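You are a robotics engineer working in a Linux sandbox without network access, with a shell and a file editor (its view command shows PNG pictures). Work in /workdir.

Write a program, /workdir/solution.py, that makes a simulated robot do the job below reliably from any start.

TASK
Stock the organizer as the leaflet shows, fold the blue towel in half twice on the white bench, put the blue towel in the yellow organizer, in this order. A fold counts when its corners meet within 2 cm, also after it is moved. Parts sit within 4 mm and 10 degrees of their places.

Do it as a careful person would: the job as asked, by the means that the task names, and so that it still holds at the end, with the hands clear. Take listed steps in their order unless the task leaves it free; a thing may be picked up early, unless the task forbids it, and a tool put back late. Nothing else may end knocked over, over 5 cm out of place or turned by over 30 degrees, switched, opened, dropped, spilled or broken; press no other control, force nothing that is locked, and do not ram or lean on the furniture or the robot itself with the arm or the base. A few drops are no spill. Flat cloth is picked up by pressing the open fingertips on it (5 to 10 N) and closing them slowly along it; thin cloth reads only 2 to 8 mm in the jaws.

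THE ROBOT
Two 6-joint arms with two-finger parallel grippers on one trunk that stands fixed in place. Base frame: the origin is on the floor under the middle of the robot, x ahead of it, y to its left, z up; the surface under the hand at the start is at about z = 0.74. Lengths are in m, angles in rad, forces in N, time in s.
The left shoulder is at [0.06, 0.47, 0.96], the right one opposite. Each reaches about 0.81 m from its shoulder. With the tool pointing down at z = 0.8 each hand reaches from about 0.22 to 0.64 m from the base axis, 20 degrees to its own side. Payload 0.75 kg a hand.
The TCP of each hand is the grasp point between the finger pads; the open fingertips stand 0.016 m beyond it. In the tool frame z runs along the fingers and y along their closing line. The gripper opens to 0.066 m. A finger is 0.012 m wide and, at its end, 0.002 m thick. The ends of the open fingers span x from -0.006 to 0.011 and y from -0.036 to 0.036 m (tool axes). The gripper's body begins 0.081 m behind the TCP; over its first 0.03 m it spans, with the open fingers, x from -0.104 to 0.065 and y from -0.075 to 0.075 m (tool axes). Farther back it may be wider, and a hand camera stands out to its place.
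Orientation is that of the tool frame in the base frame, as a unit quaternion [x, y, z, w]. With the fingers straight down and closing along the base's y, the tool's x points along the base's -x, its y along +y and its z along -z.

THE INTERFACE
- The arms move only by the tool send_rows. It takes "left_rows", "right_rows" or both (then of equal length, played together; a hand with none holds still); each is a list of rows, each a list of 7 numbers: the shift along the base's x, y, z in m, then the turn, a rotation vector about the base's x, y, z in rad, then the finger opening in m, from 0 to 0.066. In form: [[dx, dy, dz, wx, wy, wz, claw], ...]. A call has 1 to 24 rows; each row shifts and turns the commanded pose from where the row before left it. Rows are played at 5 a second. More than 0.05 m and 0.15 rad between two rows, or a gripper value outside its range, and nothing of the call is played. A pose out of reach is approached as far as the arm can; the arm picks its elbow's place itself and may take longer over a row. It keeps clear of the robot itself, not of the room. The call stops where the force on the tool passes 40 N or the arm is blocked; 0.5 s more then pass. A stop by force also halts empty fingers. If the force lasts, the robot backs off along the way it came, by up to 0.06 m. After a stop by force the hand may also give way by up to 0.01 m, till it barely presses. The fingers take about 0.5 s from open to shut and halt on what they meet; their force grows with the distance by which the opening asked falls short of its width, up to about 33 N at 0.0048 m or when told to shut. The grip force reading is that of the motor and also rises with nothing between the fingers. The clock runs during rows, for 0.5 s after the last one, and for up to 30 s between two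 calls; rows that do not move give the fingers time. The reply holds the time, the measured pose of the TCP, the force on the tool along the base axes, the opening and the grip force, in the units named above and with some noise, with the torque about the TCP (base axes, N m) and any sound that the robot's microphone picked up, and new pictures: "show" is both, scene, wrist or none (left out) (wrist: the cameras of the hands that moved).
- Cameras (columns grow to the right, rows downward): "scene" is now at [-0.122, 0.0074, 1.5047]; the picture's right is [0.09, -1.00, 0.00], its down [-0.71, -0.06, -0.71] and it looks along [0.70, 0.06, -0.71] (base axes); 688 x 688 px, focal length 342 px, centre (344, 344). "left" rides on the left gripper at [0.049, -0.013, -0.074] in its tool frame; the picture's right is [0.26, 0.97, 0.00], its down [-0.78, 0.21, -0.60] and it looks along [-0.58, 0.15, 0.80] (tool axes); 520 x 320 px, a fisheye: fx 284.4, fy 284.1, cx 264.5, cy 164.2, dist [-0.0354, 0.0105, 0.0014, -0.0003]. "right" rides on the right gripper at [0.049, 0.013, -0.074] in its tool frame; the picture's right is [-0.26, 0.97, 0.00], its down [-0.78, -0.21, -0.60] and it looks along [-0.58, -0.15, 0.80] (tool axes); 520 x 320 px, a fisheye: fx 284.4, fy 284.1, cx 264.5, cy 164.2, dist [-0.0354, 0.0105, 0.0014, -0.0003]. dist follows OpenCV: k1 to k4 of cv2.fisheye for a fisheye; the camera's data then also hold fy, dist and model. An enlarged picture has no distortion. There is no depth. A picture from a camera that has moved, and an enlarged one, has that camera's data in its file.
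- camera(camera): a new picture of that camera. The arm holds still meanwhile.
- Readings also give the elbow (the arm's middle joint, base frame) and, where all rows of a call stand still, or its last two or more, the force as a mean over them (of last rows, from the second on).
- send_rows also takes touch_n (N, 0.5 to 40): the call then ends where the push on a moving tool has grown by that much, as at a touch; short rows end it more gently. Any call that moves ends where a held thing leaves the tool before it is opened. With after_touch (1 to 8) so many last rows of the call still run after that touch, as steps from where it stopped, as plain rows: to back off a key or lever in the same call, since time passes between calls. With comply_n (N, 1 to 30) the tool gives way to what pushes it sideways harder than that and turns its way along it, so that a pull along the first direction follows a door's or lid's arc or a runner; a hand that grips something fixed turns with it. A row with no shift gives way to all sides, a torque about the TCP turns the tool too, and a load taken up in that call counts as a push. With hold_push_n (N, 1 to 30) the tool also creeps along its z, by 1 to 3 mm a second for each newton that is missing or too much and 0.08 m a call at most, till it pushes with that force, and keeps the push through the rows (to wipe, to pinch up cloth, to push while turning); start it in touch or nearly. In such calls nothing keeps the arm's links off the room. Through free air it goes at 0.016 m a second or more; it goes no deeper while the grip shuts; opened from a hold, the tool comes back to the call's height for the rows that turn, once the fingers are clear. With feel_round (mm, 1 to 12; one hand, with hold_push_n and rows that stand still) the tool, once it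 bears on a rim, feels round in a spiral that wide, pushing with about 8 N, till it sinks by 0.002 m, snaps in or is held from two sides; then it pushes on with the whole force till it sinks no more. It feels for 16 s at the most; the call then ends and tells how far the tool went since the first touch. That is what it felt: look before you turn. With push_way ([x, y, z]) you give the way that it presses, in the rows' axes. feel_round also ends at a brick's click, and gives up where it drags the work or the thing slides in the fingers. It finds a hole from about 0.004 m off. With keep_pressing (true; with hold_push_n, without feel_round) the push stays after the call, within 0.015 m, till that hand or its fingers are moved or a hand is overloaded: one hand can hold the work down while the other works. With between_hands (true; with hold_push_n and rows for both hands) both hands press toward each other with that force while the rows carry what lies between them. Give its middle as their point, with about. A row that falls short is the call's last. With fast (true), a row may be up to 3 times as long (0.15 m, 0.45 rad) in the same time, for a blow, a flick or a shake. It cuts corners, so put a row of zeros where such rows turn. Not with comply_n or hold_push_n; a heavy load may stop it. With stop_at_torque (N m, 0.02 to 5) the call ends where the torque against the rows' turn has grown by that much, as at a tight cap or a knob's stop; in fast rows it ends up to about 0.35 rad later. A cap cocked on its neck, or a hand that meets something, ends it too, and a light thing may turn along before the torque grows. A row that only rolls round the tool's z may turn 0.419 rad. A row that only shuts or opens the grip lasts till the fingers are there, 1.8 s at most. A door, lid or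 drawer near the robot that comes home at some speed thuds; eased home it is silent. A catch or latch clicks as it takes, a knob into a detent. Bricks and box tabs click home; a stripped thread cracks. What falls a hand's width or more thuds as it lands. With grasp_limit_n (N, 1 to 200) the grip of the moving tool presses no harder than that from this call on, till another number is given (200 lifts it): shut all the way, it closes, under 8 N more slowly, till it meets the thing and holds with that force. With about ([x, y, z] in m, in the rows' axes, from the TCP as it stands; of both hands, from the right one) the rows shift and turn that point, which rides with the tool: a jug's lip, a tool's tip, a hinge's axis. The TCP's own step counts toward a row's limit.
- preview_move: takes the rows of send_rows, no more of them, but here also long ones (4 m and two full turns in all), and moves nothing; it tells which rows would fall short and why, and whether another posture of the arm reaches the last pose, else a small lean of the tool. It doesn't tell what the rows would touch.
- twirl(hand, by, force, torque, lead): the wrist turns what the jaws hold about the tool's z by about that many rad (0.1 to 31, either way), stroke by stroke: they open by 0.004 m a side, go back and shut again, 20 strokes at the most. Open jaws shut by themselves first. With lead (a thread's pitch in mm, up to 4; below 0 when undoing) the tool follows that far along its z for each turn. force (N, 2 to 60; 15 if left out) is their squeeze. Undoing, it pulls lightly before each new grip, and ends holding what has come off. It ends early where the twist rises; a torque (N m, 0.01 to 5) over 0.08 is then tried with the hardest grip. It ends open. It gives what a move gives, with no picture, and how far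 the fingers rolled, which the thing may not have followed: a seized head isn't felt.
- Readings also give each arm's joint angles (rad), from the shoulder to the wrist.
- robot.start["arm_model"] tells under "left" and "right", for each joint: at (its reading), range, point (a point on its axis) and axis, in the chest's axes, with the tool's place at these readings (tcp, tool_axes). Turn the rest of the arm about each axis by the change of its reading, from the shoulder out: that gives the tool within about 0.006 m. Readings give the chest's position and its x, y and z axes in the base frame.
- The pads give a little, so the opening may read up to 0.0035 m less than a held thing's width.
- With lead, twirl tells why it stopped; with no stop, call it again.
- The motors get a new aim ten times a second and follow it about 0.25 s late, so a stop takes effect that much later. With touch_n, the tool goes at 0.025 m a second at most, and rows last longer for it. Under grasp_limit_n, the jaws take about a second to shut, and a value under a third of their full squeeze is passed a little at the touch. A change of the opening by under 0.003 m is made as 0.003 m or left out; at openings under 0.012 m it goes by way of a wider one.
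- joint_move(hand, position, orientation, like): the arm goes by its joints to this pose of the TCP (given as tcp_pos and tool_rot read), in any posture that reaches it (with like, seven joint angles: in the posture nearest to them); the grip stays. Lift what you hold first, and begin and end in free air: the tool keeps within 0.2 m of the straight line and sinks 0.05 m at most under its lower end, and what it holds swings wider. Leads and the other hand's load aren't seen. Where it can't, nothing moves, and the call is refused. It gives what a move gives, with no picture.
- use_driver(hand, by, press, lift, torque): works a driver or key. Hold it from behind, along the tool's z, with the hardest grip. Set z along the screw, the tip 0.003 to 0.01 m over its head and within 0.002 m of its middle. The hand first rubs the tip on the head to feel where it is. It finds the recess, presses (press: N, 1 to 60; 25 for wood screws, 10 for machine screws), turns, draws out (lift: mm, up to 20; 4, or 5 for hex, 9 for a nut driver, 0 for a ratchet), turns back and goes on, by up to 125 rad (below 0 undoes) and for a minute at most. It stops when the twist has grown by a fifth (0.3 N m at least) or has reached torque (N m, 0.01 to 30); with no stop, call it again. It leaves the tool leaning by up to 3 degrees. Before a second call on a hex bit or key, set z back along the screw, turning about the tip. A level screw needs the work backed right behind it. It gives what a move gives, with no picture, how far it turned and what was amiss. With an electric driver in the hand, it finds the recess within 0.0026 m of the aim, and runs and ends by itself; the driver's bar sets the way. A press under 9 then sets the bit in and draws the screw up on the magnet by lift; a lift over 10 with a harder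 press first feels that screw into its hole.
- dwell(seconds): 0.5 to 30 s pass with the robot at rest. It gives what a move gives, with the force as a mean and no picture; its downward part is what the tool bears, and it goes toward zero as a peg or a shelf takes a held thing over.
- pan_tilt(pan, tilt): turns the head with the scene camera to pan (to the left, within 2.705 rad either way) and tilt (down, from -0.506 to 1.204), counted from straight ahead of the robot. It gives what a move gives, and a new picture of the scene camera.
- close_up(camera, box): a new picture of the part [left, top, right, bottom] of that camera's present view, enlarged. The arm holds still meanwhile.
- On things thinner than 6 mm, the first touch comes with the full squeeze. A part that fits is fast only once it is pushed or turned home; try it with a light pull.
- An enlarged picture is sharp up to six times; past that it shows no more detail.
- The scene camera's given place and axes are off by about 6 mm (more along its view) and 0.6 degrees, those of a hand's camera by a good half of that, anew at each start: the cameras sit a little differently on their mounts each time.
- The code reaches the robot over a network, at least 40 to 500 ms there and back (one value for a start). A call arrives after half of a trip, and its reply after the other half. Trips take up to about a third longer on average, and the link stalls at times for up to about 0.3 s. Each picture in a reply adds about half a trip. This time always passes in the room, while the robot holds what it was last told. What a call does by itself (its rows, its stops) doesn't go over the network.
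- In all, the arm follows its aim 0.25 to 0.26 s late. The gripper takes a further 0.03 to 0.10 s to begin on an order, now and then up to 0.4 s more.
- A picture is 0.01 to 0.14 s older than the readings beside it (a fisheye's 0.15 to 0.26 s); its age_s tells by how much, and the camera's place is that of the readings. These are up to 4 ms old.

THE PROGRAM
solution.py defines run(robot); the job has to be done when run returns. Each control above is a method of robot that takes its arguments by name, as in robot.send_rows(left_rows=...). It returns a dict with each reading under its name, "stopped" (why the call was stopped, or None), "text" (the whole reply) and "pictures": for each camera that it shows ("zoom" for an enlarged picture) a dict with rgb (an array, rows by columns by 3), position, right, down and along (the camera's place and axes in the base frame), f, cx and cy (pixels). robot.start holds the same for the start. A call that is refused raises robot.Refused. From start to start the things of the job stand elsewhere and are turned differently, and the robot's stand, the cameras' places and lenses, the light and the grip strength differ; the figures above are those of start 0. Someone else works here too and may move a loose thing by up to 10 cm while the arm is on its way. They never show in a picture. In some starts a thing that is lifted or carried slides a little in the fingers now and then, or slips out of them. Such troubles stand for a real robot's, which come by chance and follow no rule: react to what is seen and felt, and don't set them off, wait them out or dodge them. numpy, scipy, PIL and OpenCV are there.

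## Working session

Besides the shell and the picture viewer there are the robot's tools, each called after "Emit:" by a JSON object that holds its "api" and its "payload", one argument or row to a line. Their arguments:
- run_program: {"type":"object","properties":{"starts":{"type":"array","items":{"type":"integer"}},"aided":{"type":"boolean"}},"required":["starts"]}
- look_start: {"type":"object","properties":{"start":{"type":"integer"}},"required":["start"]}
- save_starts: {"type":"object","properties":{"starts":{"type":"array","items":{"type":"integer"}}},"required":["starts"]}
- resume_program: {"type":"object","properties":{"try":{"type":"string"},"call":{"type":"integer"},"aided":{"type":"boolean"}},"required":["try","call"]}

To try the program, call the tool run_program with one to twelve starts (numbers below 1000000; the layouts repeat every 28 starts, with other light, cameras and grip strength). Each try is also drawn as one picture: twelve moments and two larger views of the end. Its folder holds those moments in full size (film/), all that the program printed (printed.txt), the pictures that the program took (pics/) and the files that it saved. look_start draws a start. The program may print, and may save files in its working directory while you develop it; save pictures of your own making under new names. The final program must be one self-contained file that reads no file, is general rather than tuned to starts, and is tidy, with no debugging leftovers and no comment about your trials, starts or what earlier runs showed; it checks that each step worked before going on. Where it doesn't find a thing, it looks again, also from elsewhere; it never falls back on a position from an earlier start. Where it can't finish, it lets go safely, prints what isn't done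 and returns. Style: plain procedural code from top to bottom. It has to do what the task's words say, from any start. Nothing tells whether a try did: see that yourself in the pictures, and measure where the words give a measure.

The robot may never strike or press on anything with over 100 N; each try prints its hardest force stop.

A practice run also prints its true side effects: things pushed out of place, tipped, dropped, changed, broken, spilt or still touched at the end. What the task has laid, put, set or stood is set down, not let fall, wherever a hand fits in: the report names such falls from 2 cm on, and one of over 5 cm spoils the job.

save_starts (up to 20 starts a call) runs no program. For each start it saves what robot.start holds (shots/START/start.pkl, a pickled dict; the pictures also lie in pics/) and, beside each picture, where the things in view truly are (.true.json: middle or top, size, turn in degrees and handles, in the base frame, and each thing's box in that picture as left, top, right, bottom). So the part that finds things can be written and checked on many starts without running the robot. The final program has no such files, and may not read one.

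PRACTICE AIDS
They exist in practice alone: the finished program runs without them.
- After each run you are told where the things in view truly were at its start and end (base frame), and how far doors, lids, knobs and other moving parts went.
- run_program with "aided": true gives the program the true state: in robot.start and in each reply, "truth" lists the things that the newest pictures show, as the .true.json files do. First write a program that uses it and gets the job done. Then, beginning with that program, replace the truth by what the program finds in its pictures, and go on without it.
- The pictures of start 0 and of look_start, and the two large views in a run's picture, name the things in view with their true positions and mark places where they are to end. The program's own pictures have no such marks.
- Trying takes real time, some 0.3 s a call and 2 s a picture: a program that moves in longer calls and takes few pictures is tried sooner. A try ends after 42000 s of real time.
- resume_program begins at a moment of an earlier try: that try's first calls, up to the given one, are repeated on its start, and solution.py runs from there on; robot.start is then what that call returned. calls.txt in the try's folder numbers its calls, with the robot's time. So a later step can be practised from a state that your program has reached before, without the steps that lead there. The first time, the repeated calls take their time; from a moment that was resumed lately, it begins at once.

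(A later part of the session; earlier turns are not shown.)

```bash
cd /workdir; ls dev; wc -l dev/p*.py
```

```text
an1.py
an2.py
an3.py
an4.py
an5.py
an6.py
an7.py
an8.py
b.sh
base.py
c1.py
c2.py
c3.py
c4.py
c5.py
cal0.py
cal1.py
chain.py
chain2.py
chain3.py
cloth.py
copt.py
crop.py
cz.py
e1.py
e10.py
e11.py
e12.py
e13.py
e14.py
e15.py
e16.py
e17.py
e18.py
e19.py
e2.py
e20.py
e21.py
e22.py
e23.py
e24.py
e25.py
e27.py
e28.py
e29.py
e3.py
e30.py
e31.py
e32.py
e33.py
e34.py
e35.py
e36.py
e37.py
e38.py
e39.py
e4.py
e40.py
e5.py
e6.py
e7.py
e8.py
e9.py
f1v.py
fac.py
gr.py
jit.py
js.py
js2.py
kin0.py
kv.py
lib.py
mm.py
mock.py
mont.py
motion.py
mv.py
old
old_p5_026.py
old_p5_054.py
old_p5_073.py
old_p5_080.py
old_p5_081.py
old_p6_045.py
old_p6_048.py
old_p6_052.py
old_p6_053.py
old_p6_054.py
old_p6_073.py
old_p6_080.py
old_p6_081.py
p1_core.py
p2_see.py
p3_stock.py
p4_slide.py
p5_towel.py
p6_fold.py
pm.py
queue.json
r1.py
r2.py
s1.py
sc.py
seq.py
sheet0.py
show.py
sp.py
t1.py
t12.py
t14.py
t18.py
t22.py
t24.py
t25.py
t26.py
t27.py
t_push.py
tl.py
tops.py
tv.py
two.sh
tx1.py
tx2.py
tx3.py
v1.py
v10.py
v11.py
v2.py
v3.py
v30.py
v4.py
v5.py
v6.py
v7.py
v8.py
v9.py
wv.py
x_dev.py
x_par.py
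x_resume.py
x_towel.py
y_grips.py
y_hem.py
y_nip2.py
y_scoop.py
   484 dev/p1_core.py
   372 dev/p2_see.py
   497 dev/p3_stock.py
   133 dev/p4_slide.py
   707 dev/p5_towel.py
   359 dev/p6_fold.py
     8 dev/pm.py
  2560 total
```

```bash
cd /workdir; cut -c1-260 runs/083_start1/log.txt | head -80; cat dev/e40.py
```

```text
4 left 0.16 -2.4 -0.3 11111111 left hand would fall short: row 6, 7 (row 6: the arm would meet the robot's body; short by 0.022 m and 0.0 rad; another posture of the arm reaches the last pose)
4 left 0.16 -2.4 0 11111111 every row is in reach
4 left 0.16 -2.4 0.3 01111111 every row is in reach
4 left 0.16 -1.57 -0.3 11111111 left hand would fall short: row 6, 7 (row 6: the arm would meet the robot's body; short by 0.028 m and 0.0 rad; another posture of the arm reaches the last pose)
4 left 0.16 -1.57 0 11111111 left hand would fall short: row 6 (row 6: the arm would meet the robot's body; short by 0.012 m and 0.0 rad; another posture of the arm reaches the last pose)
4 left 0.16 -1.57 0.3 01111111 every row is in reach
4 left 0.16 -0.8 -0.3 11111111 left hand would fall short: row 6, 7 (row 6: the arm would meet the robot's body; short by 0.025 m and 0.0 rad; another posture of the arm reaches the last pose)
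4 left 0.16 -0.8 0 11111111 left hand would fall short: row 6 (row 6: the arm would meet the robot's body; short by 0.004 m and 0.0 rad; another posture of the arm reaches the last pose)
4 left 0.16 -0.8 0.3 01111111 every row is in reach
4 left 0.16 0 -0.3 11111111 every row is in reach
4 left 0.16 0 0 11111111 every row is in reach
4 left 0.16 0 0.3 01111111 every row is in reach
4 left 0.16 0.8 -0.3 11111111 left hand would fall short: row 6, 7 (row 6: the arm would meet the robot's body; short by 0.024 m and 0.0 rad; another posture of the arm reaches the last pose)
4 left 0.16 0.8 0 11111111 left hand would fall short: row 6 (row 6: the arm would meet the robot's body; short by 0.004 m and 0.0 rad; another posture of the arm reaches the last pose)
4 left 0.16 0.8 0.3 01111111 every row is in reach
4 left 0.16 -3.1 -0.3 11111111 left hand would fall short: row 1, 2, 3, 4, 5, 6, 7, 8 (row 1: joint 6 at its end (1 is at the shoulder); short by 0.16 m and 0.681 rad; another posture of the arm reaches the last pose)
4 left 0.16 -3.1 0 11111111 left hand would fall short: row 1, 2, 3, 4, 5, 6, 7, 8 (row 1: joint 6 at its end (1 is at the shoulder); short by 0.155 m and 0.646 rad; another posture of the arm reaches the last pose)
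4 left 0.16 -3.1 0.3 01111111 left hand would fall short: row 1, 2, 3, 4, 5, 6, 7, 8 (row 1: joint 6 at its end (1 is at the shoulder); short by 0.152 m and 0.663 rad; another posture of the arm reaches the last pose)
4 left 0.24 -2.4 -0.3 11111111 left hand would fall short: row 6, 7 (row 6: the arm would meet the robot's body; short by 0.022 m and 0.0 rad; another posture of the arm reaches the last pose)
4 left 0.24 -2.4 0 11111111 every row is in reach
4 left 0.24 -2.4 0.3 11111111 every row is in reach
4 left 0.24 -1.57 -0.3 11111111 left hand would fall short: row 6, 7 (row 6: the arm would meet the robot's body; short by 0.028 m and 0.0 rad; another posture of the arm reaches the last pose)
4 left 0.24 -1.57 0 11111111 left hand would fall short: row 6 (row 6: the arm would meet the robot's body; short by 0.012 m and 0.0 rad; another posture of the arm reaches the last pose)
4 left 0.24 -1.57 0.3 11111111 every row is in reach
4 left 0.24 -0.8 -0.3 11111111 left hand would fall short: row 6, 7 (row 6: the arm would meet the robot's body; short by 0.024 m and 0.0 rad; another posture of the arm reaches the last pose)
4 left 0.24 -0.8 0 11111111 every row is in reach
4 left 0.24 -0.8 0.3 11111111 every row is in reach
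4 left 0.24 0 -0.3 11111111 every row is in reach
4 left 0.24 0 0 11111111 every row is in reach
4 left 0.24 0 0.3 11111111 every row is in reach
4 left 0.24 0.8 -0.3 11111111 left hand would fall short: row 6, 7 (row 6: the arm would meet the robot's body; short by 0.023 m and 0.0 rad; another posture of the arm reaches the last pose)
4 left 0.24 0.8 0 11111111 every row is in reach
4 left 0.24 0.8 0.3 11111111 every row is in reach
4 left 0.24 -3.1 -0.3 11111111 left hand would fall short: row 1, 2, 3, 4, 5, 6, 7, 8 (row 1: joint 6 at its end (1 is at the shoulder); short by 0.113 m and 0.559 rad; another posture of the arm reaches the last pose)
4 left 0.24 -3.1 0 11111111 left hand would fall short: row 1, 2, 3, 4, 5, 6, 7, 8 (row 1: joint 6 at its end (1 is at the shoulder); short by 0.11 m and 0.541 rad; another posture of the arm reaches the last pose)
4 left 0.24 -3.1 0.3 11111111 left hand would fall short: row 1, 2, 3, 4, 5, 6, 7, 8 (row 1: joint 6 at its end (1 is at the shoulder); short by 0.108 m and 0.524 rad; another posture of the arm reaches the last pose)
4 left 0.28 -2.4 -0.3 11111111 left hand would fall short: row 6, 7 (row 6: the arm would meet the robot's body; short by 0.022 m and 0.0 rad; another posture of the arm reaches the last pose)
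4 left 0.28 -2.4 0 11111111 every row is in reach
4 left 0.28 -2.4 0.3 11111111 every row is in reach
4 left 0.28 -1.57 -0.3 11111111 left hand would fall short: row 6, 7 (row 6: the arm would meet the robot's body; short by 0.028 m and 0.0 rad; another posture of the arm reaches the last pose)
4 left 0.28 -1.57 0 11111111 left hand would fall short: row 6 (row 6: the arm would meet the robot's body; short by 0.012 m and 0.0 rad; another posture of the arm reaches the last pose)
4 left 0.28 -1.57 0.3 11111111 every row is in reach
4 left 0.28 -0.8 -0.3 11111111 left hand would fall short: row 6, 7 (row 6: the arm would meet the robot's body; short by 0.024 m and 0.0 rad; another posture of the arm reaches the last pose)
4 left 0.28 -0.8 0 11111111 every row is in reach
4 left 0.28 -0.8 0.3 11111111 every row is in reach
4 left 0.28 0 -0.3 11111111 every row is in reach
4 left 0.28 0 0 11111111 every row is in reach
4 left 0.28 0 0.3 11111111 every row is in reach
4 left 0.28 0.8 -0.3 11111111 left hand would fall short: row 6, 7 (row 6: the arm would meet the robot's body; short by 0.022 m and 0.0 rad; another posture of the arm reaches the last pose)
4 left 0.28 0.8 0 11111111 every row is in reach
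4 left 0.28 0.8 0.3 11111111 every row is in reach
4 left 0.28 -3.1 -0.3 11111111 left hand would fall short: row 1, 2, 3, 4, 5, 6, 7, 8 (row 1: joint 6 at its end (1 is at the shoulder); short by 0.091 m and 0.489 rad; another posture of the arm reaches the last pose)
4 left 0.28 -3.1 0 11111111 left hand would fall short: row 1, 2, 3, 4, 5, 6, 7, 8 (row 1: joint 6 at its end (1 is at the shoulder); short by 0.089 m and 0.471 rad; another posture of the arm reaches the last pose)
4 left 0.28 -3.1 0.3 11111111 left hand would fall short: row 1, 2, 3, 4, 5, 6, 7, 8 (row 1: joint 6 at its end (1 is at the shoulder); short by 0.088 m and 0.471 rad; another posture of the arm reaches the last pose)
4 left 0.33 -2.4 -0.3 11111100 left hand would fall short: row 6, 7 (row 6: the arm would meet the robot's body; short by 0.022 m and 0.0 rad; another posture of the arm reaches the last pose)
4 left 0.33 -2.4 0 11111111 every row is in reach
4 left 0.33 -2.4 0.3 11111111 every row is in reach
4 left 0.33 -1.57 -0.3 11111100 left hand would fall short: row 6, 7 (row 6: the arm would meet the robot's body; short by 0.028 m and 0.0 rad; another posture of the arm reaches the last pose)
4 left 0.33 -1.57 0 11111111 left hand would fall short: row 6 (row 6: the arm would meet the robot's body; short by 0.012 m and 0.0 rad; another posture of the arm reaches the last pose)
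4 left 0.33 -1.57 0.3 11111111 every row is in reach
4 left 0.33 -0.8 -0.3 11111100 left hand would fall short: row 6, 7 (row 6: the arm would meet the robot's body; short by 0.024 m and 0.0 rad; another posture of the arm reaches the last pose)
4 left 0.33 -0.8 0 11111111 every row is in reach
4 left 0.33 -0.8 0.3 11111111 every row is in reach
4 left 0.33 0 -0.3 11111100 every row is in reach
4 left 0.33 0 0 11111111 every row is in reach
4 left 0.33 0 0.3 11111111 every row is in reach
4 left 0.33 0.8 -0.3 11111100 left hand would fall short: row 6, 7 (row 6: the arm would meet the robot's body; short by 0.026 m and 0.0 rad; another posture of the arm reaches the last pose)
4 left 0.33 0.8 0 11111111 every row is in reach
4 left 0.33 0.8 0.3 11111111 every row is in reach
4 left 0.33 -3.1 -0.3 11111100 left hand would fall short: row 1, 2, 3, 4, 5, 6, 7, 8 (row 1: joint 6 at its end (1 is at the shoulder); short by 0.065 m and 0.384 rad; another posture of the arm reaches the last pose)
4 left 0.33 -3.1 0 11111111 left hand would fall short: row 1, 2, 3, 4, 5, 6, 7, 8 (row 1: joint 6 at its end (1 is at the shoulder); short by 0.064 m and 0.384 rad; another posture of the arm reaches the last pose)
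4 left 0.33 -3.1 0.3 11111111 left hand would fall short: row 1, 2, 3, 4, 5, 6, 7, 8 (row 1: joint 6 at its end (1 is at the shoulder); short by 0.063 m and 0.384 rad; another posture of the arm reaches the last pose)
4 right -0.03 -0.8 -0.3 01111111 right hand would fall short: row 1, 6, 7 (row 1: the arm is stretched; short by 0.011 m and 0.0 rad; another posture of the arm reaches the last pose)
4 right -0.03 -0.8 0 00111111 right hand would fall short: row 1, 2, 6 (row 1: joint 5 at its end (1 is at the shoulder); short by 0.047 m and 0.0 rad; another posture of the arm reaches the last pose)
4 right -0.03 -0.8 0.3 00111111 right hand would fall short: row 1, 2 (row 1: joint 5 at its end (1 is at the shoulder); short by 0.084 m and 0.035 rad; another posture of the arm reaches the last pose)
4 right -0.03 0 -0.3 01111111 right hand would fall short: row 1 (row 1: the arm is stretched; short by 0.008 m and 0.0 rad; another posture of the arm reaches the last pose)
4 right -0.03 0 0 00111111 right hand would fall short: row 1, 2 (row 1: joint 5 at its end (1 is at the shoulder); short by 0.045 m and 0.035 rad; another posture of the arm reaches the last pose)
4 right -0.03 0 0.3 00111111 right hand would fall short: row 1, 2 (row 1: joint 5 at its end (1 is at the shoulder); short by 0.079 m and 0.087 rad; another posture of the arm reaches the last pose)
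4 right -0.03 0.8 -0.3 01111111 right hand would fall short: row 1, 6, 7 (row 1: the arm is stretched; short by 0.007 m and 0.017 rad; another posture of the arm reaches the last pose)
4 right -0.03 0.8 0 00111111 right hand would fall short: row 1, 2, 6 (row 1: joint 5 at its end (1 is at the shoulder); short by 0.044 m and 0.087 rad; another posture of the arm reaches the last pose)

def run(robot):
    note(robot.start)
    follow(robot, {hand: line(hand, tcp(hand), parked(hand), 0.045) for hand in ARM})
    for hand, ys, yaws in (('left', (0.16, 0.24, 0.28, 0.33), (-2.4, -1.57, -0.8, 0, 0.8, -3.1)), ('right', (-0.03, 0.04), (-0.8, 0, 0.8, 1.57, 2.4))):
        for y in ys:
            for yaw in yaws:
                for pitch in (-0.3, 0, 0.3):
                    axes = rot_y(pitch) @ tool(yaw); P = [(0.35, 1.12), (0.222, 1.12), (0.222, 1.0), (0.222, 0.9), (0.222, 0.84), (0.222, 0.80), (0.26, 0.775), (0.3, 0.765)]
                    poses = [ARM[hand]['read']] + [(np.array([x, y, z]), axes) for x, z in P]
                    rows = [[*map(float, b[0] - a[0]), *map(float, turn_between(a[1], b[1])), 0.0] for a, b in zip(poses, poses[1:])]
                    try: t = robot.preview_move(**{hand + '_rows': rows})['text']
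                    except robot.Refused as e: t = 'REFUSED %s' % e
                    log(hand, y, yaw, pitch, ''.join('01'[int(reaches(hand, *p))] for p in poses[1:]), t.replace('\n', ' | ')[:600])
```

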